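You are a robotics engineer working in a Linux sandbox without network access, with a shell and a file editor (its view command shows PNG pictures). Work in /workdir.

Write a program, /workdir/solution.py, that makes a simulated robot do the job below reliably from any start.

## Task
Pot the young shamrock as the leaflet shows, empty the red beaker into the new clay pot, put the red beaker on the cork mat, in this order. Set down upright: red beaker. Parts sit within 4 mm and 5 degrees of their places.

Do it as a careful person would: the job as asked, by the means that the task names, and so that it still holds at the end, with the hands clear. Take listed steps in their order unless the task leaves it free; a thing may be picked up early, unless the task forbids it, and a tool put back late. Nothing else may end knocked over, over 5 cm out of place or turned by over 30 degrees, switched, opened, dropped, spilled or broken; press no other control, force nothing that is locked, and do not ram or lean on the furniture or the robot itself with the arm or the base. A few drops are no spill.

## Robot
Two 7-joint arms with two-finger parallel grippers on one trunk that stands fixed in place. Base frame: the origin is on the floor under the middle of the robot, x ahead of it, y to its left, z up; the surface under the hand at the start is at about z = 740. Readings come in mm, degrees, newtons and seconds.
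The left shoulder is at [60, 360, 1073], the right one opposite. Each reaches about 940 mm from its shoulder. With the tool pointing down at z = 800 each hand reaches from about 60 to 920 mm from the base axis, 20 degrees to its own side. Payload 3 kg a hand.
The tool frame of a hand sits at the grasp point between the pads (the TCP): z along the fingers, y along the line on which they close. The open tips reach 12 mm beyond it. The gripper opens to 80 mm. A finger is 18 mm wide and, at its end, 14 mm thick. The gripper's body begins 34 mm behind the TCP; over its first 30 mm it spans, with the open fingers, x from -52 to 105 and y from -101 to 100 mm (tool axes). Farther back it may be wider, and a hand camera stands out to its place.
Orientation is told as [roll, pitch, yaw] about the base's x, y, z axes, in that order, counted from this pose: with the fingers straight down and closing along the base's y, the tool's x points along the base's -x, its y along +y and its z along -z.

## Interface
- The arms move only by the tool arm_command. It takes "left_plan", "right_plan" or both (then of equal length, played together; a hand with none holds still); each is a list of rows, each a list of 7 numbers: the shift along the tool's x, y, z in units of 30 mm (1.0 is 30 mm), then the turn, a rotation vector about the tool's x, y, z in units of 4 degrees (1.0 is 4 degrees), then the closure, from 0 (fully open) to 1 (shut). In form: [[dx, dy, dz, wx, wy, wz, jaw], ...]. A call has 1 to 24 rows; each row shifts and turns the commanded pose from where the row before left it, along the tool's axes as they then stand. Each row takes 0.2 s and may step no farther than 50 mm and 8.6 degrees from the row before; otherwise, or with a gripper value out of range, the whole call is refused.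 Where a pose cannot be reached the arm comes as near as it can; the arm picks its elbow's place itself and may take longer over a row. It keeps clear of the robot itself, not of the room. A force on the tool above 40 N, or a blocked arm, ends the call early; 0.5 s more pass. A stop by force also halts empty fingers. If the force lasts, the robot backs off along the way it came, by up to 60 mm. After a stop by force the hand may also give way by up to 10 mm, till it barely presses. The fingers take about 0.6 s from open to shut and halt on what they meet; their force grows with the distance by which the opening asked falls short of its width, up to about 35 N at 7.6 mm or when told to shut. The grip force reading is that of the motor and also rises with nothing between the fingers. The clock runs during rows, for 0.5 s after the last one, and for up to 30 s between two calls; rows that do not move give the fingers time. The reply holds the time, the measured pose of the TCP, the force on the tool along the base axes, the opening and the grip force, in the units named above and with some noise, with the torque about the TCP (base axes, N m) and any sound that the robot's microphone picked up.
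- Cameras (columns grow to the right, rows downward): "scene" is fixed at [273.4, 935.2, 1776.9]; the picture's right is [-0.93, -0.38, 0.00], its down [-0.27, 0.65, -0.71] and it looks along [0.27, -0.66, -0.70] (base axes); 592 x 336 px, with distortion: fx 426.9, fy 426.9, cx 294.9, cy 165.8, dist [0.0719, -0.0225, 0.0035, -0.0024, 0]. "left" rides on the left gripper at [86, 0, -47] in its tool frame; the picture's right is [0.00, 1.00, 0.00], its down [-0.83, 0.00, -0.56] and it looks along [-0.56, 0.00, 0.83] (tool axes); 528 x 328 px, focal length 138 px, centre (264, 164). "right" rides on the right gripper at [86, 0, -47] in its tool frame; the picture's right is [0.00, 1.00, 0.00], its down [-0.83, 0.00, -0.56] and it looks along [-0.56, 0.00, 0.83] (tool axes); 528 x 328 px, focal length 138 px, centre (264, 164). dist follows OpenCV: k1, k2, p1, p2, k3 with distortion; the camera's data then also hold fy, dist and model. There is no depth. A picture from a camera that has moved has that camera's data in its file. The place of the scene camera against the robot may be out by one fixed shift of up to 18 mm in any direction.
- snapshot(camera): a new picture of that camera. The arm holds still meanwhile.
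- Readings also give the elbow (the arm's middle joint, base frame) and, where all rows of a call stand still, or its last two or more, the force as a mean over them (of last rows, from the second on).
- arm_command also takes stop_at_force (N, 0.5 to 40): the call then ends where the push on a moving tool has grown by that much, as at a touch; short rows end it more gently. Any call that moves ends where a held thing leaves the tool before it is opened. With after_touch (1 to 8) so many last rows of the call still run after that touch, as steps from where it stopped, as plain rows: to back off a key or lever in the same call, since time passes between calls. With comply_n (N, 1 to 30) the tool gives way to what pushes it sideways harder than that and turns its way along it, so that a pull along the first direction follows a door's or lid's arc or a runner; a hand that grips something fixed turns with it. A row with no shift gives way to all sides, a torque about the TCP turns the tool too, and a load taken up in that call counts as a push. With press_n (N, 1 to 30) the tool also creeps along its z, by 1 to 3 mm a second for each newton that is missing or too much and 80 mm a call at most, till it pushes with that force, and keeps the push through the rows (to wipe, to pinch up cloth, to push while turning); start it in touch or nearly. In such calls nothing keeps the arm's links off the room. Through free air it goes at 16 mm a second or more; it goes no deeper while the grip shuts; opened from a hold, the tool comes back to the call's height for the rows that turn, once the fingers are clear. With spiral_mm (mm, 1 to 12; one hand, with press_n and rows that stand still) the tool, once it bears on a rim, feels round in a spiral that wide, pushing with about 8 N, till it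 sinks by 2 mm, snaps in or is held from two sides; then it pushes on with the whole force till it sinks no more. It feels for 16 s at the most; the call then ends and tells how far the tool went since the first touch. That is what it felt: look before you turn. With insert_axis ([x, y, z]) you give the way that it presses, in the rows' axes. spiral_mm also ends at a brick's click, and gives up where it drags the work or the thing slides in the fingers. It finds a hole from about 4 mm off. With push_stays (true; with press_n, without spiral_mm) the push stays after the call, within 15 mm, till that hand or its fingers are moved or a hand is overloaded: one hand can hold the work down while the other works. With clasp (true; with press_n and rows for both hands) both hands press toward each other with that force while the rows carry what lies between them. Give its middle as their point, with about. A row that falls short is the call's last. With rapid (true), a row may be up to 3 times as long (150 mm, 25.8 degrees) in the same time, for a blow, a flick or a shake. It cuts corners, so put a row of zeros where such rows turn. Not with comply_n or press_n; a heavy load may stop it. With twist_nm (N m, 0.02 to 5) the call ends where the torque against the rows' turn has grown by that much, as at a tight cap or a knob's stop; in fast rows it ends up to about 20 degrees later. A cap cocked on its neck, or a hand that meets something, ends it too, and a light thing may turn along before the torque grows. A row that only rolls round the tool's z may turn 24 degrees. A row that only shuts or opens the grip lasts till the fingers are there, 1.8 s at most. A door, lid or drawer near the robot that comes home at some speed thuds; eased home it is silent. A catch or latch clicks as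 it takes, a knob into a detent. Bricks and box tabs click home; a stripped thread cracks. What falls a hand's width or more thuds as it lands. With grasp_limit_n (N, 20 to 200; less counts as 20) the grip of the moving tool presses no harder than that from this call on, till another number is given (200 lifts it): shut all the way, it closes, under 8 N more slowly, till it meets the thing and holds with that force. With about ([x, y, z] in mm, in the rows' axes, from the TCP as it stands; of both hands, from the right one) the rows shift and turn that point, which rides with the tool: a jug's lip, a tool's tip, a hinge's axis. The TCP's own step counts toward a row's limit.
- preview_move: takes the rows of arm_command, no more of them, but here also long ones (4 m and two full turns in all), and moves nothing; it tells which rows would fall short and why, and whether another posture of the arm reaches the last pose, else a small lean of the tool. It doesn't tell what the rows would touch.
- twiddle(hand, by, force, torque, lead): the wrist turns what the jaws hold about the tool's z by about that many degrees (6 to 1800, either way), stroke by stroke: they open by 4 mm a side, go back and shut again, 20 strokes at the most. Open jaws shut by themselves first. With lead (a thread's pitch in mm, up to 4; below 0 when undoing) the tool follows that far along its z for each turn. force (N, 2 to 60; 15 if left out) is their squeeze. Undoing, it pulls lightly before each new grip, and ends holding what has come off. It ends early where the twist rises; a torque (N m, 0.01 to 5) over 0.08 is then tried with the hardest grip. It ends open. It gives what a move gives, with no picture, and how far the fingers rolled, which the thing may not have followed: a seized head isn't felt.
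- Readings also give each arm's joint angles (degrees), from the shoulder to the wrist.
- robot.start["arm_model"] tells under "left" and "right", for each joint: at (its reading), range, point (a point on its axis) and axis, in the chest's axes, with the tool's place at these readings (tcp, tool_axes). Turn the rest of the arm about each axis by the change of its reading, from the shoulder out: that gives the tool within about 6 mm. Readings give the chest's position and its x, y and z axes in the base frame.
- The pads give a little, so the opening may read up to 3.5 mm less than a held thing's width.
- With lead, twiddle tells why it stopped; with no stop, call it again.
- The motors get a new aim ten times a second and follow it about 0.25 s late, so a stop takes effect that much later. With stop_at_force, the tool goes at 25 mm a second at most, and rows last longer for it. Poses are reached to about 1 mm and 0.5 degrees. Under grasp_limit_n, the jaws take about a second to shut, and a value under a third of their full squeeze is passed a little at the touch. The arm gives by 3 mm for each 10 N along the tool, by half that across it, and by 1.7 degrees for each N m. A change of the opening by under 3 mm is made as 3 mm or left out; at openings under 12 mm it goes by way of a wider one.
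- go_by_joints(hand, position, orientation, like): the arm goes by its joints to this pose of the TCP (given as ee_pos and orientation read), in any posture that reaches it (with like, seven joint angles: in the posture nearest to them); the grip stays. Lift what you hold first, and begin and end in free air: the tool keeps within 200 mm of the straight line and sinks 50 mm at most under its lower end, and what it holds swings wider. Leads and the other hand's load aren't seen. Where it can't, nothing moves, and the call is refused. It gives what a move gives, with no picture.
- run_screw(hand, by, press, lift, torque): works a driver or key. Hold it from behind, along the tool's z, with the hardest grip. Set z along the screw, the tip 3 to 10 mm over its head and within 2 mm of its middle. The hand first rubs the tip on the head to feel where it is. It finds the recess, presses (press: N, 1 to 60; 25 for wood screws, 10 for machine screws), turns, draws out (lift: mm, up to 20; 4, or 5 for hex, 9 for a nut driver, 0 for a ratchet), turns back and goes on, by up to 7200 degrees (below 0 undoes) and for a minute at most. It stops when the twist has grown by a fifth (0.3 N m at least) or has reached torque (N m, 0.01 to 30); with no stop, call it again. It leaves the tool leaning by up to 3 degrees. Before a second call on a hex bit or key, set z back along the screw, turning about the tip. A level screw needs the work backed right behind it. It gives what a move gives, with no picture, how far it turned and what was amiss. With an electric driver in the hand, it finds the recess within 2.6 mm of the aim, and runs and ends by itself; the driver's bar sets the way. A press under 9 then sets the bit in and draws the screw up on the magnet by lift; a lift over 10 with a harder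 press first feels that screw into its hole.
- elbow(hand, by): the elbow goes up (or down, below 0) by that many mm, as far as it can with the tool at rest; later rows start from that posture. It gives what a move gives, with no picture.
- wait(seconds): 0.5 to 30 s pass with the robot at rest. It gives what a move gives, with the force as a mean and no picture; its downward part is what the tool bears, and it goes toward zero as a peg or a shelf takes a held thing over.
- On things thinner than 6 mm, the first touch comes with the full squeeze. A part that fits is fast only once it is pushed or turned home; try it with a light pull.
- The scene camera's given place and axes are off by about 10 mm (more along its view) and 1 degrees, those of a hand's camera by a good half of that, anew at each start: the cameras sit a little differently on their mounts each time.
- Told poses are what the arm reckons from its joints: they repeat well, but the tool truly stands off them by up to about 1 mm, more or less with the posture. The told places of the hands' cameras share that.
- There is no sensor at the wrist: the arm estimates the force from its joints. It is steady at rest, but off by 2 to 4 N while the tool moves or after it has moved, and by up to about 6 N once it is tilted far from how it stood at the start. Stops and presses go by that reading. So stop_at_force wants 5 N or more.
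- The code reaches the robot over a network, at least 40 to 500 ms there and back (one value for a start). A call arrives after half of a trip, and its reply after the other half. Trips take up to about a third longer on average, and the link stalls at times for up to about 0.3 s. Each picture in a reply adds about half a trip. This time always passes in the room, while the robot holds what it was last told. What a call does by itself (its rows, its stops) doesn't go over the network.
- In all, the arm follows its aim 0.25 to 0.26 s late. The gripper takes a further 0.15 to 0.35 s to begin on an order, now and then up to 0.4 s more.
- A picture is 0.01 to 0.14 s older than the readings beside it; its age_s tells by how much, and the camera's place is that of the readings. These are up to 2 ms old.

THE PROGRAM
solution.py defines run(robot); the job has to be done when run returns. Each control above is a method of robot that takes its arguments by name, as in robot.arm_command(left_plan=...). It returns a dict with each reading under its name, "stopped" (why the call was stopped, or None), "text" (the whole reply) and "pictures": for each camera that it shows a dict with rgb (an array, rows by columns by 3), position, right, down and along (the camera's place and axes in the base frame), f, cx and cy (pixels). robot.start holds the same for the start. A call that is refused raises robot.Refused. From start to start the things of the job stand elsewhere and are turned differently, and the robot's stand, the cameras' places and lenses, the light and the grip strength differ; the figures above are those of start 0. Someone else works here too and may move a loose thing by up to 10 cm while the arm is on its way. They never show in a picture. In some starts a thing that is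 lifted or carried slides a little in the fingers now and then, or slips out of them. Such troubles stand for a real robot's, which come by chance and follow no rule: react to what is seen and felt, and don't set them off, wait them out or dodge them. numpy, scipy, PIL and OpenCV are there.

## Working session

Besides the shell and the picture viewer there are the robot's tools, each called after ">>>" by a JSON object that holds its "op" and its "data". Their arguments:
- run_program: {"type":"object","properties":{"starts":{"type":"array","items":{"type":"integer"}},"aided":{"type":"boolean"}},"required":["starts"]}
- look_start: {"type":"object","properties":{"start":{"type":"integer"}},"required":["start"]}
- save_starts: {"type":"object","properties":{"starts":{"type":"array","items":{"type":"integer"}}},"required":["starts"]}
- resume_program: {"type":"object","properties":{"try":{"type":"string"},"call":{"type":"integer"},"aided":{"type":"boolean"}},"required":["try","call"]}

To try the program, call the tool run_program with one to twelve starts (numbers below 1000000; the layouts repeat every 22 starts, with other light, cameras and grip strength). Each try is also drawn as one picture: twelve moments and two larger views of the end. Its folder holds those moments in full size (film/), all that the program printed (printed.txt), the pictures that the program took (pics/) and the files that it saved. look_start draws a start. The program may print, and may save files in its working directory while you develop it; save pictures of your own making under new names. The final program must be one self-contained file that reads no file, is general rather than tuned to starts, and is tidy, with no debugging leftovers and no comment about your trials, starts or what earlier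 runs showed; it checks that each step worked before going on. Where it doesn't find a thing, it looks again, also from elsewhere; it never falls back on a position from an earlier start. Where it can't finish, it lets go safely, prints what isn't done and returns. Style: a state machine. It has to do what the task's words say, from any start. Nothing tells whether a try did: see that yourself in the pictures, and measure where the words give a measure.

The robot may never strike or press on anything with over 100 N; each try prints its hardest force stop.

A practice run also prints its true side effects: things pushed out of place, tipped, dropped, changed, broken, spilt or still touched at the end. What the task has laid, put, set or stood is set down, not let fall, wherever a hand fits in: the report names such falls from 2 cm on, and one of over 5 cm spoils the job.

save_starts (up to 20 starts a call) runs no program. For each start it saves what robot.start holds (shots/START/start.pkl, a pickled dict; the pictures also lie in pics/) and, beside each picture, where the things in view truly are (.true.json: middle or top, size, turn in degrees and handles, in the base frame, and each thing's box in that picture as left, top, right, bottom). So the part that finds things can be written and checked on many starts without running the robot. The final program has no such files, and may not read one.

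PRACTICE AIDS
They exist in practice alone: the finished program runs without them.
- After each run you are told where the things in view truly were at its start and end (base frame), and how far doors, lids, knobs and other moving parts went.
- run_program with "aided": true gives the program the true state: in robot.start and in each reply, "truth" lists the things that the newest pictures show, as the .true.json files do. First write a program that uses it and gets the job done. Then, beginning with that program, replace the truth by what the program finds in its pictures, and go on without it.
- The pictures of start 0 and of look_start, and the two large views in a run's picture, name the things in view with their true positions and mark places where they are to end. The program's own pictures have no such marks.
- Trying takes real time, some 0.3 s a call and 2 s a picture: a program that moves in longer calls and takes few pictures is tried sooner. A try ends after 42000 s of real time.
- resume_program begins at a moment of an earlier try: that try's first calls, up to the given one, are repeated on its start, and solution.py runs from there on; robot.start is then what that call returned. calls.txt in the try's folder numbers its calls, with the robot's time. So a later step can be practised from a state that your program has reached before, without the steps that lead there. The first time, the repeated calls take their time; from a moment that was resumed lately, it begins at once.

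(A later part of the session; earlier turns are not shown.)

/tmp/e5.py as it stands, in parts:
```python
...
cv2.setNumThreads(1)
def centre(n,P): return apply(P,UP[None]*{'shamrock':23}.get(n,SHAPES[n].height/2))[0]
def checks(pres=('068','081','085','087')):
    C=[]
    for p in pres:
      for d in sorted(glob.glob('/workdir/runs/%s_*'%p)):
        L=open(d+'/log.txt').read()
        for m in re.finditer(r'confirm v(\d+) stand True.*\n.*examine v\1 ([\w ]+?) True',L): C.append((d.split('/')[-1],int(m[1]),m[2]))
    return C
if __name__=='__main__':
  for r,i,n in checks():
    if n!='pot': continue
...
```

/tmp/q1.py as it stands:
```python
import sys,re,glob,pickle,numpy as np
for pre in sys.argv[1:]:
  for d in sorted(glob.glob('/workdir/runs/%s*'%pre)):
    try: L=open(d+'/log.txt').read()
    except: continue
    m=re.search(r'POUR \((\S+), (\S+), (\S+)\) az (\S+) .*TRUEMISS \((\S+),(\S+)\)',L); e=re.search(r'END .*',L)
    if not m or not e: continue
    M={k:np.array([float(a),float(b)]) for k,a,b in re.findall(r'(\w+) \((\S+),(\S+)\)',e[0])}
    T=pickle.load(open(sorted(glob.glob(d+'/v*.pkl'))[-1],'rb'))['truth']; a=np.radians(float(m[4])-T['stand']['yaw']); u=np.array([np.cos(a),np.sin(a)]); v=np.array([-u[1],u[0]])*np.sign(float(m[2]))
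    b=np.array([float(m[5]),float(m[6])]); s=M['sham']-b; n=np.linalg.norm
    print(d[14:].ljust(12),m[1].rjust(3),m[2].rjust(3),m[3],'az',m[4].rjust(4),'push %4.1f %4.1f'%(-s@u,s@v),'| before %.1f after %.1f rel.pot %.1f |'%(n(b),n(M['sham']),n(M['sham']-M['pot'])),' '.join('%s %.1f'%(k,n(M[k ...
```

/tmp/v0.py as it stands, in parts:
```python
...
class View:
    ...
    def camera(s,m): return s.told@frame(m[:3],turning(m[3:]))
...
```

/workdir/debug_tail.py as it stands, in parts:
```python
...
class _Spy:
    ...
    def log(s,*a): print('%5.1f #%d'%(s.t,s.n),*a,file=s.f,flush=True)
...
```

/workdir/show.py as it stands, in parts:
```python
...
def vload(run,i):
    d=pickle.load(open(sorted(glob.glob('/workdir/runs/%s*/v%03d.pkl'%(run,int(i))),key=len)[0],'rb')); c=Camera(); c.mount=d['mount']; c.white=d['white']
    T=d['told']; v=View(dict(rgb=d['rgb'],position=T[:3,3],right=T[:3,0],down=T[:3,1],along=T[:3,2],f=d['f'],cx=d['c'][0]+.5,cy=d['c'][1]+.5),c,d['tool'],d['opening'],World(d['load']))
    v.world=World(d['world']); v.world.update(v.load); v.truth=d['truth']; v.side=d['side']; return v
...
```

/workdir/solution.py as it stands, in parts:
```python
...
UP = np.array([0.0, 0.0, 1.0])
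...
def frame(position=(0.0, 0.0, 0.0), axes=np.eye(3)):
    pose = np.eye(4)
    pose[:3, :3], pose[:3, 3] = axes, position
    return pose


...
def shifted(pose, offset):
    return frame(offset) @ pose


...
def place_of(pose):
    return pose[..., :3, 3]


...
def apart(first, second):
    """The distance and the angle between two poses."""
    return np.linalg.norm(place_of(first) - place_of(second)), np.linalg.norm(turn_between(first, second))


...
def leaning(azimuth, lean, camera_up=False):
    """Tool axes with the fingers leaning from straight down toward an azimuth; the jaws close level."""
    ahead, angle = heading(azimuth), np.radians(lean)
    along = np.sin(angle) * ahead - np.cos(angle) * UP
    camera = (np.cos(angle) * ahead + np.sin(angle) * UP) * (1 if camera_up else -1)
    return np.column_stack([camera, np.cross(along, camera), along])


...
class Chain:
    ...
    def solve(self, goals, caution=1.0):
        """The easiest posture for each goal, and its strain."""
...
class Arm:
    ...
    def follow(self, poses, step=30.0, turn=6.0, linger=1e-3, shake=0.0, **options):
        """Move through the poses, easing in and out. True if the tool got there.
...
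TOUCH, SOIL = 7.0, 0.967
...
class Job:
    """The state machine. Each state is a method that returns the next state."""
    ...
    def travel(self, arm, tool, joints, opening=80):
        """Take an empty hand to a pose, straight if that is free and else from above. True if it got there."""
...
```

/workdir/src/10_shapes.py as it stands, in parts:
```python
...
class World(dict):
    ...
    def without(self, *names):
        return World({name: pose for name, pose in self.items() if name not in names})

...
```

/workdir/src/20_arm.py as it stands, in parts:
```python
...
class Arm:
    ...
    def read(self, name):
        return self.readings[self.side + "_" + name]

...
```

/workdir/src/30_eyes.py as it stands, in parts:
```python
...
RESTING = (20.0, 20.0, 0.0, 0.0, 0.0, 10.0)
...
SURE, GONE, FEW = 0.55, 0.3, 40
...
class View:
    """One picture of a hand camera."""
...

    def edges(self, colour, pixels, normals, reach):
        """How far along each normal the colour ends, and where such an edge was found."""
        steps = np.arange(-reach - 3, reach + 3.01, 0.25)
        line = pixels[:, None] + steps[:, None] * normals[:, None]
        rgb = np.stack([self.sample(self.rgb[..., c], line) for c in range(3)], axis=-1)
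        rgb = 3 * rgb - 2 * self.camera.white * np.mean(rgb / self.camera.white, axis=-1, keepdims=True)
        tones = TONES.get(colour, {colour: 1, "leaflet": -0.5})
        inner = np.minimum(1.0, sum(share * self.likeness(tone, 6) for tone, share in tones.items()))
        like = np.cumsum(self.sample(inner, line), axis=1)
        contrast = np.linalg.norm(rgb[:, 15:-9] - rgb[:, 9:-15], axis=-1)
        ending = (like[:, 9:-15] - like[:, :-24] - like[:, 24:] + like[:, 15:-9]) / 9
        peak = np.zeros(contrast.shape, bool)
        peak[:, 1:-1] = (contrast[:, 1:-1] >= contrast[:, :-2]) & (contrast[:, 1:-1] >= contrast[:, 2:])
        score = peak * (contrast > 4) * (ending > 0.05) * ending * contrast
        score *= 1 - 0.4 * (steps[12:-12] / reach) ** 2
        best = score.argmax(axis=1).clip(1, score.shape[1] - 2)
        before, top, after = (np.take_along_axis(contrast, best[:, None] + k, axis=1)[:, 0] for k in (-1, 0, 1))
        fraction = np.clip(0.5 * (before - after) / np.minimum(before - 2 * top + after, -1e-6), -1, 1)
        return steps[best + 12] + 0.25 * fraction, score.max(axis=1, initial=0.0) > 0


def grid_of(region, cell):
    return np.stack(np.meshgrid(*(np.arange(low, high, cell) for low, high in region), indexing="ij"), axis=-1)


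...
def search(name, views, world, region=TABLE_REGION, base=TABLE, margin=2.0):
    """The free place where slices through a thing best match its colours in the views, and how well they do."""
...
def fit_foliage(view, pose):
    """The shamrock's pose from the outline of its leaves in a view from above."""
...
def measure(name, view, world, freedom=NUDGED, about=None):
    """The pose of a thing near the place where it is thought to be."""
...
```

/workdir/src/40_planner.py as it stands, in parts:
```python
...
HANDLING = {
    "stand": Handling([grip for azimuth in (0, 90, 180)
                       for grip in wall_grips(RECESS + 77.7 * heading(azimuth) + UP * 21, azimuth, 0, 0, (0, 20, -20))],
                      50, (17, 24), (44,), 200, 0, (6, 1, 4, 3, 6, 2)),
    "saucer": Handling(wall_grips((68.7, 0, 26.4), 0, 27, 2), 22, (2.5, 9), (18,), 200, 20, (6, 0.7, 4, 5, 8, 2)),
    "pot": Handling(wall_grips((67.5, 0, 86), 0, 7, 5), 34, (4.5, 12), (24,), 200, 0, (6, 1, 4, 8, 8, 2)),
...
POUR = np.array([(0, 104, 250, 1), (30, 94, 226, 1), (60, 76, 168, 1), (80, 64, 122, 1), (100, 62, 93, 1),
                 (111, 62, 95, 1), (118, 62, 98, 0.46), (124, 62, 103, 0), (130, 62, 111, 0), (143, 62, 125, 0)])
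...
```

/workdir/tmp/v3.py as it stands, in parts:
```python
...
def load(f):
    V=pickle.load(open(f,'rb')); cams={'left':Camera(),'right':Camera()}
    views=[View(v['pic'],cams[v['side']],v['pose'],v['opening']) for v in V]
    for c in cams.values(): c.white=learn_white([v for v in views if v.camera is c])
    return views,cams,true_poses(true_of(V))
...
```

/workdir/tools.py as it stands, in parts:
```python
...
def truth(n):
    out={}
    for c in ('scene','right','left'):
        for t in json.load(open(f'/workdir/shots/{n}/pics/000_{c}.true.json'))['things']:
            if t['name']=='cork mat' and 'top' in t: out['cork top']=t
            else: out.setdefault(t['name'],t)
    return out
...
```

View /workdir/tmp/a.png

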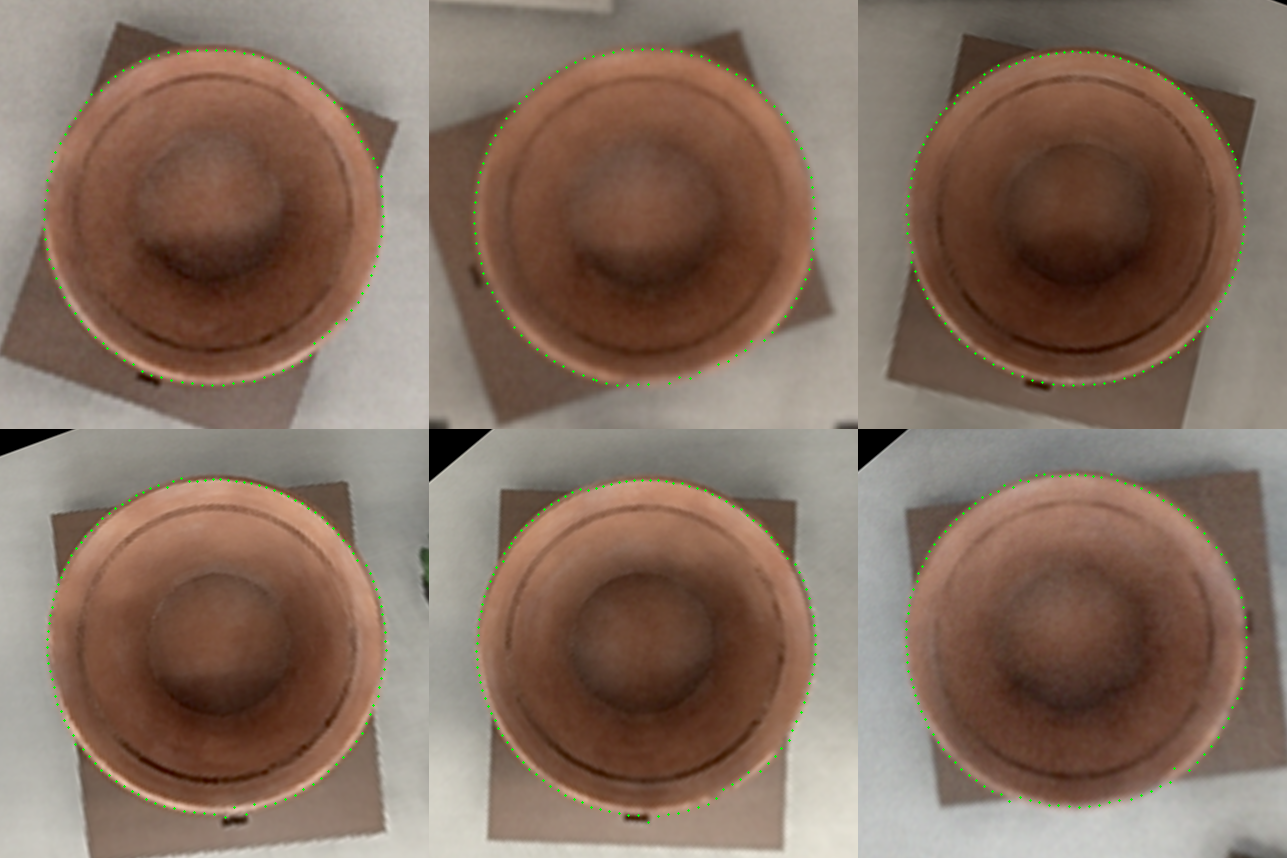

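```bash
cd /workdir; cat > /tmp/e6.py <<'E'
exec(open('/tmp/e5.py').read().split("if __name__=='__main__':\n  for r")[0])
def aims(pres=('068','081','085','087')):
    C=[]
    for p in pres:
      for d in sorted(glob.glob('/workdir/runs/%s_*'%p)):
        for m in re.finditer(r'weigh_up v(\d+) True.*\n.*confirm v\1 (\w+) True',open(d+'/log.txt').read()): C.append((d.split('/')[-1],int(m[1]),m[2]))
    return C
def err(v,n,res): return (centre(n,res.pose)-v.truth[n]['centre'])[:2]
def one(c):
    cat,r,i,n=c; v=vload(r,i); W=v.world.without(*v.load); s=measure('stand',v,W); es=err(v,'stand',s); out=[]
    if cat=='check':
        res=fit_foliage(v,W[n]) if n=='shamrock' else measure(n,v,W,RESTING); out.append(('check '+n[:4],err(v,n,res)-es,res.support))
    else:
        k=next(iter(v.load)); h=measure(k,v,v.load,HANDLING[k].play,v.load[k] if k=='shamrock' else v.tool); eh=err(v,k,h if h.support>SURE else h._replace(pose=v.load[k]))
        if k=='shamrock' and h.support>SURE:
            t=v.truth[k]
        b=measure(n,v,W); out.append(('aim %s-%s'%(k[:4],n[:4]),eh-err(v,n,b),h.support))
        if n!='stand':
            out.append(('aim %s-stan'%k[:4],eh-es,s.count/100)); out.append(('carry %s-stan'%n[:4],err(v,n,b)-es,b.support)); out.append(('aim %s-both'%k[:4],eh-(es+err(v,n,b))/2,s.support))
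    return [(a,e,x,'%s:%d'%(r.replace('start',''),i)) for a,e,x in out]
if __name__=='__main__':
    C=[('check',*c) for c in checks()]+[('aim',*c) for c in aims()]
    if sys.argv[1]!='-': exec(open(sys.argv[1]).read())
    if len(sys.argv)>2: C=[c for c in C if any(w in c[0]+':'+c[3] for w in sys.argv[2].split(','))]
    import multiprocessing as mp
    G=collections.defaultdict(list)
    for x in sum(mp.Pool(2).map(one,C,4),[]): G[x[0]].append(x)
    for k in sorted(G):
        g=G[k]; e=np.array([x[1] for x in g]); d=np.hypot(*e.T)
        print('%-16s n%3d mean %5.2f %5.2f rms %.2f %.2f = %.2f sup %.2f/%.2f'%(k,len(g),*e.mean(0),*np.sqrt((e**2).mean(0)),np.sqrt(np.mean(d**2)),np.mean([x[2] for x in g]),min(x[2] for x in g)),' '.join('%s=%.1f'%(g[j][3],d[j]) for j in np.argsort(-d)[:3]))
E
time python3 /tmp/e6.py -
```

```text
aim coir-both    n 32 mean  0.10  0.03 rms 0.77 0.66 = 1.01 sup 0.99/0.92 081_1:38=3.0 068_18:47=2.3 087_14:35=1.3
aim coir-pot     n 32 mean  0.16  0.06 rms 0.77 0.69 = 1.03 sup 0.91/0.54 081_1:38=2.7 068_18:47=2.3 081_2:36=1.4
aim coir-stan    n 32 mean  0.04 -0.00 rms 0.85 0.68 = 1.09 sup 1.24/0.53 081_1:38=3.5 068_18:47=2.3 087_15:47=1.4
aim drai-both    n 35 mean -0.01  0.03 rms 0.52 0.53 = 0.74 sup 0.99/0.93 068_21:29=1.5 068_14:28=1.5 081_0:32=1.2
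aim drai-pot     n 35 mean  0.10  0.06 rms 0.54 0.56 = 0.77 sup 0.85/0.53 081_0:32=1.7 068_14:28=1.5 081_2:29=1.5
aim drai-stan    n 35 mean -0.12 -0.01 rms 0.66 0.58 = 0.88 sup 1.32/0.63 068_21:29=1.9 087_14:29=1.4 085_10:29=1.4
aim labe-stan    n 27 mean  0.49 -0.17 rms 1.02 0.63 = 1.20 sup 0.90/0.72 068_14:57=2.5 087_14:59=2.0 087_12:56=1.8
aim pot-both     n 36 mean -0.28  0.03 rms 0.67 0.38 = 0.77 sup 0.97/0.85 081_2:23=1.7 081_2:22=1.5 087_13:22=1.2
aim pot-sauc     n 36 mean -0.23 -0.07 rms 0.55 0.42 = 0.69 sup 0.91/0.77 081_2:23=1.3 068_15:25=1.2 068_21:23=1.2
aim pot-stan     n 36 mean -0.32  0.13 rms 0.91 0.53 = 1.05 sup 1.65/1.44 081_2:22=2.5 081_2:23=2.3 068_17:22=1.8
aim sauc-stan    n 33 mean  0.04  0.19 rms 0.65 0.49 = 0.82 sup 0.92/0.82 081_3:16=1.3 087_12:22=1.3 068_15:19=1.3
aim sham-both    n 40 mean  0.34 -0.06 rms 0.77 0.65 = 1.01 sup 0.99/0.88 068_20:88=2.0 068_20:52=1.9 085_10:47=1.7
aim sham-pot     n 40 mean  0.47 -0.02 rms 0.88 0.62 = 1.08 sup 0.81/0.45 085_10:47=2.1 068_20:88=2.0 068_20:52=2.0
aim sham-stan    n 40 mean  0.21 -0.10 rms 0.73 0.77 = 1.07 sup 1.07/0.53 068_20:88=2.1 068_20:52=1.9 087_12:49=1.7
carry pot-stan   n107 mean -0.20 -0.07 rms 0.54 0.46 = 0.71 sup 0.97/0.81 087_12:49=2.4 081_1:38=1.7 085_10:29=1.4
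carry sauc-stan  n 36 mean -0.09  0.20 rms 0.68 0.56 = 0.89 sup 0.99/0.87 081_2:22=2.0 068_17:22=1.9 081_2:23=1.6
check coir       n 25 mean  0.01 -0.07 rms 0.52 0.42 = 0.66 sup 0.98/0.88 085_10:41=1.4 081_2:37=1.1 068_21:36=1.0
check drai       n 26 mean  0.01 -0.08 rms 0.47 0.45 = 0.65 sup 0.84/0.69 087_10:44=1.3 081_0:33=1.1 085_10:30=0.9
check labe       n 25 mean -0.22 -0.07 rms 0.58 0.52 = 0.78 sup 0.99/0.96 081_2:55=1.6 087_12:57=1.4 068_17:58=1.0
check pot        n 28 mean -0.69  0.15 rms 0.96 0.46 = 1.07 sup 0.92/0.82 068_15:26=2.1 081_5:32=1.9 085_10:24=1.8
check sauc       n 26 mean  0.20  0.02 rms 0.45 0.48 = 0.66 sup 1.00/1.00 081_4:18=1.2 085_8:17=1.1 087_15:17=1.0
check sham       n 33 mean -0.74 -0.03 rms 0.91 0.59 = 1.08 sup 0.95/0.84 085_10:48=2.0 068_14:52=1.6 085_10:55=1.6
real	0m19.384s
user	0m36.770s
sys	0m0.910s
```

```bash
cd /workdir; cat > /tmp/va.py <<'E'
import inspect
_src=open('/workdir/src/30_eyes.py').read(); _src=_src[_src.index('    def edges('):_src.index('def grid_of')]
_old="rgb = 3 * rgb - 2 * self.camera.white * np.mean(rgb / self.camera.white, axis=-1, keepdims=True)"
V=os.environ['V']
_new={'a':"g = np.mean(rgb / self.camera.white, axis=-1, keepdims=True); rgb = 5 * rgb - 4 * self.camera.white * g",
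'b':"g = np.mean(rgb / self.camera.white, axis=-1, keepdims=True); rgb = 3 * (rgb - self.camera.white * g) / (g + 0.1) ** 0.5 + self.camera.white * g",
'c':"g = np.mean(rgb / self.camera.white, axis=-1, keepdims=True); rgb = 3 * (rgb - self.camera.white * g) / (g + 0.1) + self.camera.white * g",
'd':"g = np.mean(rgb / self.camera.white, axis=-1, keepdims=True); rgb = 3 * (rgb - self.camera.white * g) / (g + 0.1) + self.camera.white * g * 0.4",
'e':"g = np.mean(rgb / self.camera.white, axis=-1, keepdims=True); rgb = 3 * (rgb - self.camera.white * g) / (g + 0.1)",
}[V[0]]
if V[1:]=='p': _new="if colour == 'pot': "+_new+"\n        else: "+_old
exec('class _V:\n'+_src.replace(_old,_new)); View.edges=_V.edges
E
for V in ap bp cp dp ep; do echo == $V; V=$V python3 /tmp/e6.py /tmp/va.py check:pot,aim:pot,aim:sauc | grep -v "stan \|both\|carry sauc" ; done
```

```text
== ap
aim coir-pot     n 32 mean  0.18  0.05 rms 0.78 0.69 = 1.04 sup 0.91/0.54 081_1:38=2.7 068_18:47=2.3 081_2:36=1.4
aim drai-pot     n 35 mean  0.12  0.06 rms 0.55 0.56 = 0.78 sup 0.85/0.53 081_0:32=1.7 068_14:28=1.5 081_2:29=1.5
aim pot-sauc     n 36 mean -0.25 -0.08 rms 0.56 0.42 = 0.70 sup 0.90/0.73 081_2:23=1.3 068_15:25=1.3 068_21:23=1.2
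aim sham-pot     n 40 mean  0.51 -0.02 rms 0.92 0.62 = 1.11 sup 0.81/0.45 085_10:47=2.1 068_20:88=2.1 068_20:52=2.0
check pot        n 28 mean -0.56  0.11 rms 0.75 0.39 = 0.84 sup 0.95/0.88 085_10:24=1.7 087_10:32=1.5 068_15:26=1.4
== bp
aim coir-pot     n 32 mean  0.20  0.06 rms 0.80 0.71 = 1.07 sup 0.91/0.54 081_1:38=2.7 068_18:47=2.3 081_2:36=1.5
aim drai-pot     n 35 mean  0.15  0.06 rms 0.56 0.57 = 0.80 sup 0.85/0.53 081_0:32=1.8 081_2:29=1.6 068_14:28=1.5
aim pot-sauc     n 36 mean -0.30 -0.06 rms 0.63 0.43 = 0.77 sup 0.84/0.66 081_3:22=1.5 087_13:22=1.3 081_2:23=1.3
aim sham-pot     n 40 mean  0.55 -0.01 rms 0.98 0.64 = 1.17 sup 0.81/0.45 068_20:52=2.2 085_10:47=2.1 087_15:54=2.1
check pot        n 28 mean -0.40  0.09 rms 0.62 0.39 = 0.73 sup 0.92/0.82 085_10:24=1.6 087_10:32=1.4 068_15:26=1.1
== cp
aim coir-pot     n 32 mean  0.29  0.08 rms 0.89 0.77 = 1.17 sup 0.91/0.54 081_1:38=2.6 068_18:47=2.4 081_2:36=1.8
aim drai-pot     n 35 mean  0.32  0.05 rms 0.67 0.62 = 0.91 sup 0.85/0.53 081_2:29=1.9 081_0:32=1.8 068_14:28=1.6
aim pot-sauc     n 36 mean -0.28 -0.13 rms 0.76 0.56 = 0.94 sup 0.74/0.54 081_3:22=1.7 085_11:23=1.7 068_17:22=1.7
aim sham-pot     n 40 mean  0.80 -0.04 rms 1.27 0.74 = 1.47 sup 0.81/0.45 085_10:47=2.7 087_15:54=2.6 068_20:52=2.5
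check pot        n 28 mean -0.35  0.08 rms 0.56 0.41 = 0.69 sup 0.86/0.70 085_10:24=1.3 087_10:32=1.2 068_15:26=1.1
== dp
aim coir-pot     n 32 mean  0.33  0.05 rms 1.02 0.84 = 1.32 sup 0.91/0.54 081_1:38=2.5 068_18:47=2.3 081_2:36=2.0
aim drai-pot     n 35 mean  0.48  0.04 rms 0.80 0.69 = 1.06 sup 0.85/0.53 081_2:29=2.2 081_0:32=2.1 068_14:28=2.0
aim pot-sauc     n 36 mean -0.46 -0.27 rms 0.89 0.58 = 1.06 sup 0.73/0.55 085_11:23=1.7 081_3:22=1.7 068_18:24=1.7
aim sham-pot     n 40 mean  0.90 -0.07 rms 1.33 0.80 = 1.55 sup 0.81/0.45 085_10:47=2.8 087_15:54=2.7 068_20:52=2.5
check pot        n 28 mean -0.28  0.07 rms 0.75 0.67 = 1.00 sup 0.78/0.58 085_10:24=2.4 087_12:30=2.0 087_13:23=1.4
== ep
aim coir-pot     n 32 mean  0.40  0.06 rms 1.09 0.85 = 1.38 sup 0.91/0.54 081_1:38=2.5 068_18:47=2.2 081_2:36=2.1
aim drai-pot     n 35 mean  0.54  0.04 rms 0.85 0.71 = 1.10 sup 0.85/0.53 081_2:29=2.3 081_0:32=2.1 068_14:28=2.0
aim pot-sauc     n 36 mean -0.43 -0.26 rms 0.93 0.58 = 1.10 sup 0.75/0.58 081_3:22=1.8 085_10:23=1.7 068_18:24=1.7
aim sham-pot     n 40 mean  0.97 -0.06 rms 1.37 0.84 = 1.61 sup 0.81/0.45 085_10:47=2.8 087_15:54=2.7 068_20:52=2.5
check pot        n 28 mean -0.51  0.16 rms 1.03 0.82 = 1.32 sup 0.73/0.54 085_10:24=2.6 068_15:26=2.2 087_12:30=2.1
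```

```bash
cd /workdir; cat > /tmp/x_a.py <<'E'

def run(robot):
    job=Job(robot); rng=np.random.default_rng(1); f=open('log.txt','w')
    for arm in job.arms:
        for k in range(14):
            while True:
                tool=frame((rng.uniform(620,830),rng.uniform(-150,150),1010),leaning(rng.uniform(0,360),rng.uniform(0,22)))
                q,s=arm.chain.solve(np.array([tool,shifted(tool,UP*60)]))
                if np.isfinite(s).all(): break
            if not job.travel(arm,shifted(tool,UP*60+(30,40,20)),q[1]): continue
            e=lambda P:'%5.2f %5.2f %5.2f %4.2f |'%(*place_of(arm.pose-P),apart(arm.pose,P)[1])
            arm.follow([shifted(tool,UP*60)],step=25,turn=5); s=e(shifted(tool,UP*60))
            arm.follow([tool],step=5,stop_at_force=TOUCH); s+=e(tool)
            robot_wait=job.readings.update(robot.wait(seconds=1.)); s+=e(tool)
            arm.follow([tool],step=5); s+=e(tool)
            arm.follow([tool],step=5); s+=e(tool)
            print(arm.side[0],s,file=f,flush=True)
E
cat src/*.py /tmp/x_a.py > solution.py
```

```text
(no output)
```

>>> {"op": "run_program", "data": {"starts": [0], "aided": true}}

```text
start 0: the program ran to its end; ended at 280 s after 153 calls; force stops 0; side effects: none; picture: runs/088_start0/film.png
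truly, at the start (base frame, mm): wooden pot stand middle [799.0, -62.0, 750.0], turned -110.0 degrees; yellow name label middle [611.0, -185.0, 769.0], turned -66.0 degrees; glazed saucer middle [638.0, 170.0, 753.0], turned -9.0 degrees; new clay pot middle [815.0, 155.0, 783.0], turned -90.0 degrees; drainage disc middle [842.0, 308.0, 746.0], turned -101.0 degrees; coir disc middle [613.0, 445.0, 747.0], turned 102.0 degrees; young shamrock middle [736.0, -259.0, 763.0], turned -36.0 degrees; red beaker middle [878.0, -312.0, 810.0], turned -62.0 degrees; cork mat top [658.0, -388.0, 745.0], turned 8.0 degrees; fourth young leaf tuft middle [711.0, -267.0, 836.0], turned to 0.0 degrees (shut -45.0, open 60.0); third young leaf tuft middle [720.0, -239.0, 838.0], turned to 0.0 degrees (shut -45.0, open 60.0); fifth young leaf tuft middle [735.0, -287.0, 834.0], turned to 0.0 degrees (shut -45.0, open 60.0); second young leaf tuft middle [752.0, -237.0, 834.0], turned to 0.0 degrees (shut -45.0, open 60.0); first young leaf tuft middle [764.0, -270.0, 830.0], turned to 0.0 degrees (shut -45.0, open 60.0); little label block middle [611.0, -185.0, 750.0], turned -66.0 degrees; cork mat middle [658.0, -388.0, 743.0], turned 8.0 degrees
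truly, at the end (base frame, mm): wooden pot stand middle [799.0, -62.0, 750.0], turned -110.0 degrees; yellow name label middle [611.0, -185.0, 769.0], turned -66.0 degrees; glazed saucer middle [638.0, 170.0, 753.0], turned -9.0 degrees; new clay pot middle [815.0, 155.0, 783.0], turned -90.0 degrees; drainage disc middle [842.0, 308.0, 746.0], turned -101.0 degrees; coir disc middle [613.0, 445.0, 747.0], turned 102.0 degrees; young shamrock middle [736.0, -259.0, 763.0], turned -36.0 degrees; red beaker middle [878.0, -312.0, 810.0], turned -62.0 degrees; cork mat top [658.0, -388.0, 745.0], turned 8.0 degrees; second young leaf tuft middle [752.0, -237.0, 834.0], turned to 0.0 degrees (shut -45.0, open 60.0); third young leaf tuft middle [720.0, -239.0, 838.0], turned to 0.0 degrees (shut -45.0, open 60.0); first young leaf tuft middle [764.0, -270.0, 830.0], turned to 0.0 degrees (shut -45.0, open 60.0); fourth young leaf tuft middle [711.0, -267.0, 836.0], turned to 0.0 degrees (shut -45.0, open 60.0); fifth young leaf tuft middle [735.0, -287.0, 834.0], turned to 0.0 degrees (shut -45.0, open 60.0); leaflet middle [1062.0, -71.0, 873.0], turned -87.0 degrees; little label block middle [611.0, -185.0, 750.0], turned -66.0 degrees
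truly, parts that move: fourth young leaf tuft turns from -45 (shut) to 60 (open) degrees: 0 at the start, 0 to 0 on the way, 0 at the end; third young leaf tuft turns from -45 (shut) to 60 (open) degrees: 0 at the start, 0 to 0 on the way, 0 at the end; fifth young leaf tuft turns from -45 (shut) to 60 (open) degrees: 0 at the start, 0 to 0 on the way, 0 at the end; second young leaf tuft turns from -45 (shut) to 60 (open) degrees: 0 at the start, 0 to 0 on the way, 0 at the end; first young leaf tuft turns from -45 (shut) to 60 (open) degrees: 0 at the start, 0 to 0 on the way, 0 at the end
```

```bash
cd /workdir; d=$(ls runs | tail -1); echo $d; cat runs/$d/log.txt; python3 - <<E
import numpy as np
a=np.array([[float(x) for x in l[1:].replace('|','').split()] for l in open('runs/$d/log.txt')]); print(np.sqrt((a**2).mean(0)).reshape(-1,4).round(2))
E
```

```text
088_start0
l -0.18  0.16  0.10 0.56 | 0.12  0.06  0.50 0.33 | 0.12  0.06  0.70 0.33 | 0.22  0.26 -0.40 0.35 |-0.38 -0.24  0.70 0.40 |
l -0.48  0.10 -0.90 0.23 |-0.38  0.10  0.10 0.26 |-0.28  0.10  0.30 0.32 | 1.12  0.10  0.40 0.27 |-1.28 -0.60 -0.10 0.51 |
l -0.15 -0.43 -0.20 0.33 | 0.45  0.77  0.50 0.33 | 0.25  0.67  0.00 0.36 |-0.05 -0.33  0.00 0.39 | 0.05 -0.23 -0.10 0.33 |
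l  0.06 -0.38 -0.30 0.31 | 0.26 -0.58  0.00 0.22 | 0.26 -0.68  0.20 0.22 |-0.34  0.32  0.00 0.29 |-0.14 -0.68  0.10 0.57 |
l  0.19  0.22 -0.10 0.29 | 0.39  0.32  0.60 0.36 | 0.39  0.32  0.70 0.39 |-0.41 -0.18 -0.30 0.33 | 0.59 -0.08  0.70 0.37 |
l -0.26  0.11  0.00 0.14 | 0.04  0.21  0.40 0.38 |-0.06  0.11  0.60 0.38 | 0.04  0.41  0.60 0.38 |-0.06  0.51 -0.40 0.19 |
l  0.16 -0.51  1.20 0.43 | 0.46  0.19 -0.30 0.45 | 0.46  0.19 -0.20 0.45 | 0.46  0.29 -0.20 0.16 |-0.64 -0.11 -0.30 0.37 |
l -0.40  0.01  0.10 0.40 |-0.20 -0.59 -0.50 0.54 |-0.30 -0.79 -0.10 0.46 |-0.90  0.31  0.10 0.47 | 0.30 -0.19 -0.50 0.32 |
l  0.04 -0.60 -0.50 0.45 | 0.14 -0.00 -0.10 0.34 |-0.06 -0.10  0.00 0.34 |-0.16 -0.00  0.00 0.45 |-0.06 -0.10  0.00 0.34 |
l -0.03 -0.03  0.00 0.28 | 0.17  0.07 -0.50 0.26 | 0.17  0.07 -0.20 0.24 | 0.17 -0.13 -0.70 0.26 | 0.17 -0.43  1.20 0.30 |
l -0.68  0.28  0.50 0.53 | 0.62 -0.12  0.60 0.16 | 0.52 -0.32  0.80 0.16 | 0.62 -0.12  0.10 0.41 |-0.58 -0.32 -1.00 0.16 |
l -0.24  0.35 -0.30 0.16 | 1.56 -0.35  0.80 0.16 | 1.66 -0.05  0.00 0.16 |-0.74  0.35 -0.20 0.16 | 0.46 -0.25  0.20 0.36 |
l -0.51 -0.27 -0.50 0.22 |-0.21  0.13 -0.30 0.44 |-0.31  0.03 -0.10 0.44 |-0.31  0.03 -0.20 0.17 | 0.69  0.63 -0.10 0.54 |
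r  0.24 -0.71 -0.20 0.25 | 0.14 -0.11  0.10 0.22 | 0.14 -0.11  0.30 0.21 | 0.14 -0.11  0.30 0.21 | 0.24 -0.31 -1.00 0.33 |
r  0.30  0.06 -0.40 0.27 |-0.50  1.56 -0.60 0.37 |-0.60  1.66 -0.30 0.37 | 0.20  0.16  0.80 0.44 | 0.10  0.36 -0.60 0.47 |
r  0.11 -0.53  0.10 0.18 | 0.21 -0.33  0.40 0.18 | 0.01 -0.03  0.60 0.18 | 0.01  0.27 -0.50 0.32 | 0.01  0.07  0.40 0.18 |
r -0.28  0.39  1.00 0.21 | 0.92  0.19 -0.70 0.41 | 0.82  0.19 -0.60 0.41 |-0.08 -0.01  0.40 0.38 | 0.02 -0.21  0.30 0.48 |
r -0.40  0.40  0.50 0.29 |-0.20  0.20 -0.60 0.29 |-0.10  0.20 -0.30 0.29 | 0.10 -0.10 -0.20 0.48 |-0.40  0.40  0.20 0.30 |
r -0.34 -0.65  0.20 0.52 |-0.24  0.05 -0.40 0.22 |-0.14  0.05 -0.20 0.22 |-0.14  0.05 -0.20 0.22 |-0.04 -0.65  0.10 0.33 |
r -0.51 -0.07  0.20 0.21 | 0.29 -0.37 -0.40 0.45 | 0.19 -0.37 -0.20 0.45 |-0.11  0.23 -0.10 0.13 |-0.11  0.13 -0.10 0.13 |
r  0.27  0.05  0.50 0.18 | 0.17  0.55 -1.20 0.22 | 0.17  0.55 -0.90 0.22 |-0.23 -0.05  0.20 0.41 |-0.43  0.25  0.10 0.41 |
r -0.29 -0.82  1.30 0.27 |-0.29  0.18 -0.80 0.29 |-0.09  0.08 -0.30 0.26 |-0.09  0.08 -0.30 0.19 |-0.09 -0.02  0.80 0.29 |
r  0.32 -0.98  0.10 0.44 |-0.08 -0.08 -0.90 0.63 |-0.18 -0.08 -0.80 0.63 | 0.02 -0.28  0.40 0.38 |-0.08  0.02 -0.40 0.28 |
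[[0.32 0.44 0.54 0.33]
 [0.48 0.45 0.56 0.35]
 [0.47 0.47 0.46 0.35]
 [0.41 0.22 0.36 0.33]
 [0.42 0.36 0.53 0.36]]
```

```bash
cd /workdir; for k in sauc pot sham; do echo $k; grep -h "REL $k" runs/068_*/log.txt runs/08[157]_*/log.txt | awk '{printf "%s %s %s r0 %5.1f %5.1f %5.1f shift %5.1f %5.1f %5.1f\n",$5,$6,$7,$8,$9,$10,$12-$8,$13-$9,$14-$10}' | sort; done
```

```text
sauc
g0 o4.9 t0 r0   0.6   0.1   0.9 shift  -0.8   0.7 -14.0
g0 o6.2 t0 r0   0.9  -0.6   0.9 shift   1.1   1.7 -20.0
g0 o6.8 t0 r0  -0.9  -0.1  -0.1 shift   0.0   0.0 -15.0
g1 o5.0 t0 r0  -0.1   0.2  -0.1 shift   0.0   0.0 -13.0
g1 o5.1 t0 r0  -0.9  -0.3  -1.1 shift   0.2  -1.0 -10.0
g1 o5.1 t1 r0   1.8   0.2  -0.1 shift   0.0   0.0 -15.0
g1 o5.2 t1 r0   1.0  -0.6   0.9 shift   0.7  -0.8 -15.0
g1 o5.3 t0 r0   0.2  -0.9  -1.1 shift   0.0   0.0 -12.0
g1 o5.3 t0 r0   0.6   0.8   1.9 shift   0.0   0.0 -15.0
g1 o5.3 t0 r0   1.8  -0.2  -1.1 shift   0.0   0.0 -13.0
g1 o5.3 t0 r0  -0.7   0.7   0.9 shift   0.8  -0.6 -16.0
g1 o5.7 t0 r0  -0.6  -1.1  -0.1 shift   0.6  -2.1 -13.0
g1 o6.2 t0 r0  -0.5   0.1  -0.1 shift   0.8  -1.1 -13.0
g1 o6.3 t0 r0   0.6   0.2  -0.1 shift  -0.5  -0.8 -14.0
g1 o6.5 t0 r0   1.2  -0.6  -0.1 shift  -0.3  -1.0 -16.0
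g1 o6.5 t0 r0  -0.1   0.7  -0.1 shift   0.0   0.0 -14.0
g1 o6.5 t0 r0  -0.7   1.0  -1.1 shift   0.7  -0.8 -15.0
g1 o6.6 t1 r0   0.1  -0.9  -0.1 shift   0.0   0.0 -15.0
g1 o6.7 t0 r0   0.3   0.1  -1.1 shift   0.2  -1.4 -12.0
g1 o6.8 t0 r0   0.2  -1.2  -0.1 shift  -0.5  -0.8 -13.0
g1 o6.8 t0 r0   1.2   0.2  -1.1 shift  -0.2  -1.4 -14.0
g1 o6.8 t0 r0   1.5   0.5  -0.1 shift   0.0   0.0 -14.0
g1 o6.8 t0 r0  -0.0  -0.9   0.9 shift   0.0   0.0 -14.0
g1 o6.8 t1 r0   1.3   2.3   0.9 shift  -0.6  -0.8 -12.0
g1 o6.9 t1 r0   2.2  -2.0   0.9 shift   0.2   1.4 -17.0
g1 o6.9 t1 r0  -0.1  -0.7  -0.1 shift   0.6  -0.8 -15.0
pot
g0 o5.6 t0 r0   1.1  -0.6   0.8 shift  -1.0   0.4   0.0
g0 o5.7 t0 r0  -0.9  -0.6   0.8 shift   0.4   1.4   0.0
g0 o5.7 t0 r0  -1.2   0.7   0.8 shift   0.6   0.8   0.0
g0 o5.8 t0 r0  -1.3   0.3   0.8 shift   0.0   0.0   0.0
g0 o5.9 t0 r0   1.1  -0.2   0.8 shift   0.0   0.0   0.0
g0 o6.2 t1 r0   2.0  -0.8   0.8 shift   0.4   0.9   0.0
g0 o6.6 t0 r0   0.1   1.1   0.8 shift   0.0   0.0   0.0
g0 o6.8 t0 r0   0.5   0.7   0.8 shift   0.5   1.4   0.0
g0 o7.1 t0 r0  -0.1   0.2   0.8 shift   0.0   0.0   0.0
g0 o7.1 t1 r0  -1.4   0.1   1.8 shift   1.4   1.8  -1.0
g0 o7.2 t0 r0  -1.5   0.8   0.8 shift   0.1  -1.0   0.0
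g0 o7.5 t0 r0  -0.0   0.3   0.8 shift   0.0   0.0   0.0
g0 o7.6 t0 r0  -0.0   0.6   0.8 shift  -0.3   1.4   0.0
g0 o7.6 t0 r0  -0.7   2.0   0.8 shift   0.8  -0.6   0.0
g0 o7.8 t0 r0   0.1   0.8   0.8 shift   0.0   0.0   0.0
g1 o5.7 t0 r0   0.3  -0.6   0.8 shift   0.0   0.0   0.0
g1 o5.7 t0 r0  -0.0   0.1   0.8 shift   0.0   0.0   0.0
g1 o5.8 t0 r0   0.3  -1.1   0.8 shift   0.0   0.0   0.0
g1 o5.8 t0 r0   1.0  -0.0   0.8 shift   0.0   0.0   0.0
g1 o5.8 t1 r0  -2.0  -0.0   0.3 shift   1.0  -1.0   0.0
g1 o6.0 t0 r0  -1.0  -1.0   0.8 shift   0.0   0.0   0.0
g1 o6.2 t1 r0  -1.6  -2.3   0.8 shift   0.0   0.0   0.0
g1 o6.7 t1 r0  -1.2  -0.6   0.8 shift   0.0   0.0   0.0
g1 o7.0 t0 r0  -1.0  -0.8   0.8 shift  -0.1   1.0   0.0
g1 o7.3 t0 r0   0.1   1.1   0.8 shift   0.0   0.0   0.0
g1 o7.4 t0 r0  -0.4   1.7   0.8 shift   0.0   0.0   0.0
g1 o7.4 t0 r0  -0.7  -0.8   0.8 shift   0.0   0.0   0.0
g1 o7.8 t0 r0  -0.4  -1.0   0.8 shift   0.0   0.0   0.0
g1 o8.1 t0 r0   1.3   1.9   0.8 shift   0.0   0.0   0.0
sham
g0 o29.1 t7 r0  -0.1  -0.9   2.0 shift   1.2   0.7  -2.0
g0 o30.4 t7 r0   3.3  -2.2   2.0 shift   1.0   2.8  -2.0
g0 o32.9 t5 r0  -0.8  -3.7   2.0 shift   0.4   1.9  -2.0
g0 o33.2 t3 r0   1.0  -0.1   1.0 shift   0.0   0.0  -1.0
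g0 o33.2 t4 r0  -0.4   0.4   1.0 shift   1.0  -0.3  -1.0
g0 o34.3 t1 r0  -0.7   0.3   1.0 shift  -1.2  -0.8  -1.0
g0 o34.4 t3 r0   0.1  -3.1   1.0 shift   0.0   0.0  -1.0
g0 o34.4 t4 r0   0.7  -0.1   1.0 shift   0.0   0.0  -1.0
g0 o34.7 t1 r0  -0.2   0.0   1.0 shift  -0.4  -2.2  -1.0
g0 o34.7 t2 r0   0.4  -0.0   1.0 shift  -0.2  -1.0  -1.0
g0 o34.7 t2 r0   0.7  -1.4   1.0 shift  -0.2  -1.0  -1.0
g0 o34.7 t3 r0   0.6  -0.1   1.0 shift   0.0   0.0  -1.0
g0 o34.7 t3 r0   1.7  -2.7   1.0 shift  -0.8   2.1  -1.0
g0 o34.7 t3 r0  -0.5  -0.3   1.0 shift   0.6   1.3  -1.0
g0 o34.7 t4 r0   0.2   0.8   1.0 shift   0.1   1.0  -1.0
g0 o35.0 t1 r0  -0.4   0.7   1.0 shift   0.0   0.0  -1.0
g0 o35.0 t2 r0  -0.1   1.1   1.0 shift   0.0   0.0  -1.0
g0 o35.6 t1 r0   2.4   4.4  -0.0 shift  -0.7  -1.8   0.0
g0 o36.9 t1 r0   0.5   2.8   2.0 shift  -0.5  -1.9  -2.0
g0 o37.8 t0 r0   0.4   0.9   0.0 shift  -0.5  -0.9   0.0
g1 o34.8 t4 r0  -1.6  -4.0   1.0 shift   0.0   0.0  -1.0
g2 o34.0 t1 r0  -0.3  -0.2   0.0 shift   0.0   0.0   0.0
g2 o34.0 t2 r0  -0.9   0.6   1.0 shift   0.0   0.0  -1.0
g2 o34.1 t1 r0  -0.1  -0.8   1.0 shift   0.0   0.0  -1.0
g2 o34.1 t2 r0   0.1   1.2   0.0 shift   0.0   0.0   0.0
g2 o34.1 t2 r0  -0.6   1.2   1.0 shift   1.4   0.2  -1.0
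g2 o34.1 t3 r0  -0.4   0.2   1.0 shift   0.0   0.0  -1.0
g2 o34.2 t2 r0  -1.5  -0.3   1.0 shift  -0.9   0.5  -1.0
g2 o34.3 t2 r0  -0.7  -0.5   2.0 shift  -0.5  -2.2  -2.0
g2 o34.7 t0 r0  -0.8   1.3   0.0 shift  -0.1  -1.0   0.0
g2 o34.8 t0 r0  -1.0   0.6   0.0 shift   0.0   0.0   0.0
g2 o35.0 t1 r0  -0.6  -0.9   0.0 shift   0.0   0.0   0.0
g3 o34.5 t0 r0  -0.6   0.2   1.0 shift   0.9  -0.4  -1.0
g6 o36.3 t5 r0   0.6  -0.8   2.0 shift  -2.6   1.8  -2.0
```

```bash
cd /workdir; grep -H "PLANT" runs/06[0-7]_*/log.txt | sed 's/runs.//; s/.log.txt.*PLANT//' | cut -c1-200; ls runs | sed -n '/^06[0-7]/p' | tr '\n' ' '
```

```text
060_start8 51:0,0,0 104:0,0,0 116:0,0,0 122:0,0,0 128:0,0,0 134:0,0,0 140:0,0,0 144:0,0,0 72:0,0,0 0:0,0,0
061_start8 51:0,0,0 102:0,0,0 123:0,0,0 144:0,0,0 93:0,0,0 1:0,0,0
065_start8 80:0,0,0 100:0,0,0 111:0,0,0 121:0,0,0 132:0,0,0 143:0,0,0 94:0,0,0 0:0,0,0
066_start8 80:0,0,0 100:0,0,0 111:0,0,0 121:0,0,0 132:0,0,0 143:0,0,0 94:0,0,0 0:0,0,0
067_start8 80:0,0,0 100:0,0,0 111:0,0,0 121:0,0,0 131:0,0,0 143:0,0,0 95:0,0,0 0:0,0,0
060_start8 061_start8 062_start8 063_start8 064_start8 065_start8 066_start8 067_start8 
```

```bash
cd /workdir; cat > /tmp/q2.py <<'E'
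import sys,re,glob,pickle,numpy as np
for pre in sys.argv[1:]:
  for d in sorted(glob.glob('/workdir/runs/%s*'%pre)):
    L=open(d+'/log.txt').read()
    m=re.search(r'v(\d+) .*\n.*POUR \((\S+), (\S+), (\S+)\) az (\S+) ',L)
    if not m: continue
    A=pickle.load(open(d+'/v%03d.pkl'%int(m[1]),'rb'))['truth']; B=pickle.load(open(sorted(glob.glob(d+'/v*.pkl'))[-1],'rb'))['truth']
    a=np.radians(float(m[5])); u=np.array([np.cos(a),np.sin(a)]); v=np.array([-u[1],u[0]])*np.sign(float(m[3]))
    s=''
    for k in ('pot','drainage disc','coir disc','shamrock'):
        e=np.subtract(B[k]['centre'],A[k]['centre'])[:2]; s+=' %s %4.1f %4.1f y%+d%s'%(k[:4],-e@u,e@v,B[k]['yaw']-A[k]['yaw'],' ' if A[k].get('box')!=B[k].get('box') else '?')
    print(d[14:].ljust(12),m[2].rjust(3),s)
print(A['pot'])
E
python3 /tmp/q2.py 068 081 085 087
```

```text
068_start14  195  pot  0.0  0.0 y+0? drai  0.0  0.0 y+0? coir  0.0  0.0 y+0? sham  0.0  0.0 y+0?
068_start15  120  pot  0.0  0.0 y+0? drai  1.0  0.0 y+0? coir  0.0  0.0 y+0? sham  1.0  0.0 y+1?
068_start16  195  pot  0.0  0.0 y+0? drai  0.0  0.0 y+0? coir  0.0  0.0 y-1? sham  1.3 -0.5 y+0?
068_start17  270  pot  0.0  0.0 y+0? drai  0.0  0.0 y+0? coir  1.0  0.0 y+0? sham  1.0 -1.0 y+0?
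068_start18  345  pot  0.0  0.0 y+0? drai  0.0  0.0 y+0? coir  0.0  0.0 y+0? sham  0.0  0.0 y+0?
068_start19  345  pot  0.0  0.0 y+0? drai  0.0  0.0 y+0? coir  0.0  0.0 y+0? sham  0.0  0.0 y+0?
068_start20  135  pot  0.0  0.0 y+0? drai  0.0  0.0 y+0? coir  1.0 -0.3 y+0? sham  1.0 -0.3 y+0?
068_start21  345  pot  0.0  0.0 y+0? drai  0.0  0.0 y+0? coir  0.0  0.0 y+0? sham  1.0  0.2 y+1?
081_start0   270  pot  0.0  0.0 y+0? drai  0.0  0.0 y+0? coir  1.0  0.1 y-1? sham  1.0  0.1 y+0?
081_start1   270  pot  1.0 -0.1 y+0? drai  0.0  0.0 y+0? coir  0.0  0.0 y+0? sham  1.0 -0.1 y+0?
081_start2   255  pot  0.0  0.0 y+0? drai  0.0  0.0 y+0? coir  0.9 -1.1 y+0? sham  1.9 -1.2 y+1?
081_start3   225  pot  0.0  0.0 y+0? drai  0.2 -1.0 y+0? coir  0.0  0.0 y+0? sham  2.2 -0.6 y+1?
081_start4   210  pot  0.0  0.0 y+0? drai  0.0  0.0 y+0? coir  0.0  0.0 y+0? sham  1.0 -0.2 y+0?
081_start5   120  pot  0.0  0.0 y+0? drai  0.1  1.0 y+0? coir  1.0 -0.1 y+0? sham  1.0 -0.1 y+0?
085_start10  120  pot  0.0  0.0 y+0? drai  0.0  0.0 y+0? coir  1.0  0.0 y-1? sham  5.0  2.1 y-2?
085_start11  120  pot  0.0  0.0 y+0? drai  0.0  0.0 y+0? coir  0.0  0.0 y+0? sham  1.0  0.0 y+0?
085_start6   135  pot  0.0  0.0 y+0? drai  0.1 -1.0 y+0? coir  0.0  0.0 y+0? sham  1.0  0.1 y+1?
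085_start7   210  pot  0.0  0.0 y+0? drai  0.0  0.0 y+0? coir  0.0  0.0 y+0? sham  1.0  0.2 y+0?
085_start9    60  pot  0.0  0.0 y+0? drai  0.0  0.0 y+0? coir  0.0  0.0 y+0? sham  1.9 -0.6 y+1?
087_start10  120  pot  0.0  0.0 y+0? drai  0.0  0.0 y+0? coir  0.0  0.0 y+0? sham  1.0 -0.0 y+0?
087_start12  270  pot  0.0  0.0 y+0? drai  0.0  0.0 y+0? coir  0.0  0.0 y+0? sham  1.0 -1.0 y+0?
087_start13   45  pot  0.0  0.0 y+0? drai  0.0  0.0 y+0? coir  0.0  0.0 y+0? sham  1.1 -0.8 y+0?
087_start14    0  pot  0.0  0.0 y+0? drai  0.0  0.0 y+0? coir  0.0  0.0 y+0? sham  1.0 -0.1 y+0?
087_start15  120  pot  0.0  0.0 y+0? drai  0.0  0.0 y+0? coir  0.0  0.0 y+0? sham  2.9 -1.3 y+0?
087_start8   135  pot  0.0  0.0 y+0? drai  0.9 -0.5 y+0? coir  0.9 -0.5 y+0? sham  1.4  0.4 y+1?
{'name': 'new clay pot', 'centre': [660.0, -73.0, 795.0], 'size': [142.0, 142.0, 86.0], 'yaw': 174.0, 'tilt': 0, 'foot_top_z': [752.0, 838.0]}
```

```bash
cd /workdir; cat > /tmp/mc.py <<'E'
import numpy as np
r=np.random.default_rng(0); N=200000
def sim(thr,bias,free,sp=1.1,sm=.55,out=.08):
    seat=r.normal(0,.5,(N,2)); e=r.normal(0,sp,(N,2)); m=r.normal(0,sm,(N,2)); n=0
    for k in range(4):
        bad=np.hypot(*(e+m).T)>thr; n+=bad.mean(); e[bad]=r.normal(0,sp,(bad.sum(),2)); m[bad]=r.normal(0,sm,(bad.sum(),2))
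    p=seat+e+(bias,0); est=p+m
    az=np.clip(np.arctan2(est[:,1],est[:,0]),-np.radians(free),np.radians(free))+r.normal(0,.35,N)
    k=np.where(r.random(N)<out,r.normal(4,1,N),r.normal(1.1,.45,N)); t=r.normal(-.25,.5,N)
    f=p-k[:,None]*np.c_[np.cos(az),np.sin(az)]+t[:,None]*np.c_[-np.sin(az),np.cos(az)]
    print('thr',thr,'bias',bias,'free',free,'retries %.2f  fail before %.2f%% after %.2f%%'%(n,100*(np.hypot(*p.T)>4).mean(),100*(np.maximum(np.hypot(*f.T),np.hypot(*p.T))>4).mean()))
for thr in (2.5,2.0):
  for bias,free in ((0,0),(0,50),(1.3,0),(1.3,50)): sim(thr,bias,free)
sim(2.5,0,0,out=0); sim(2.5,1.2,0,out=0); sim(2.5,0,50,out=0)
E
python3 /tmp/mc.py
```

```text
thr 2.5 bias 0 free 0 retries 0.14  fail before 0.03% after 5.66%
thr 2.5 bias 0 free 50 retries 0.14  fail before 0.03% after 3.49%
thr 2.5 bias 1.3 free 0 retries 0.14  fail before 0.90% after 3.16%
thr 2.5 bias 1.3 free 50 retries 0.14  fail before 0.95% after 2.31%
thr 2.0 bias 0 free 0 retries 0.36  fail before 0.01% after 5.03%
thr 2.0 bias 0 free 50 retries 0.36  fail before 0.01% after 3.29%
thr 2.0 bias 1.3 free 0 retries 0.36  fail before 0.45% after 2.54%
thr 2.0 bias 1.3 free 50 retries 0.36  fail before 0.44% after 1.75%
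thr 2.5 bias 0 free 0 retries 0.14  fail before 0.03% after 1.28%
thr 2.5 bias 1.2 free 0 retries 0.14  fail before 0.69% after 0.93%
thr 2.5 bias 0 free 50 retries 0.15  fail before 0.02% after 0.40%
```

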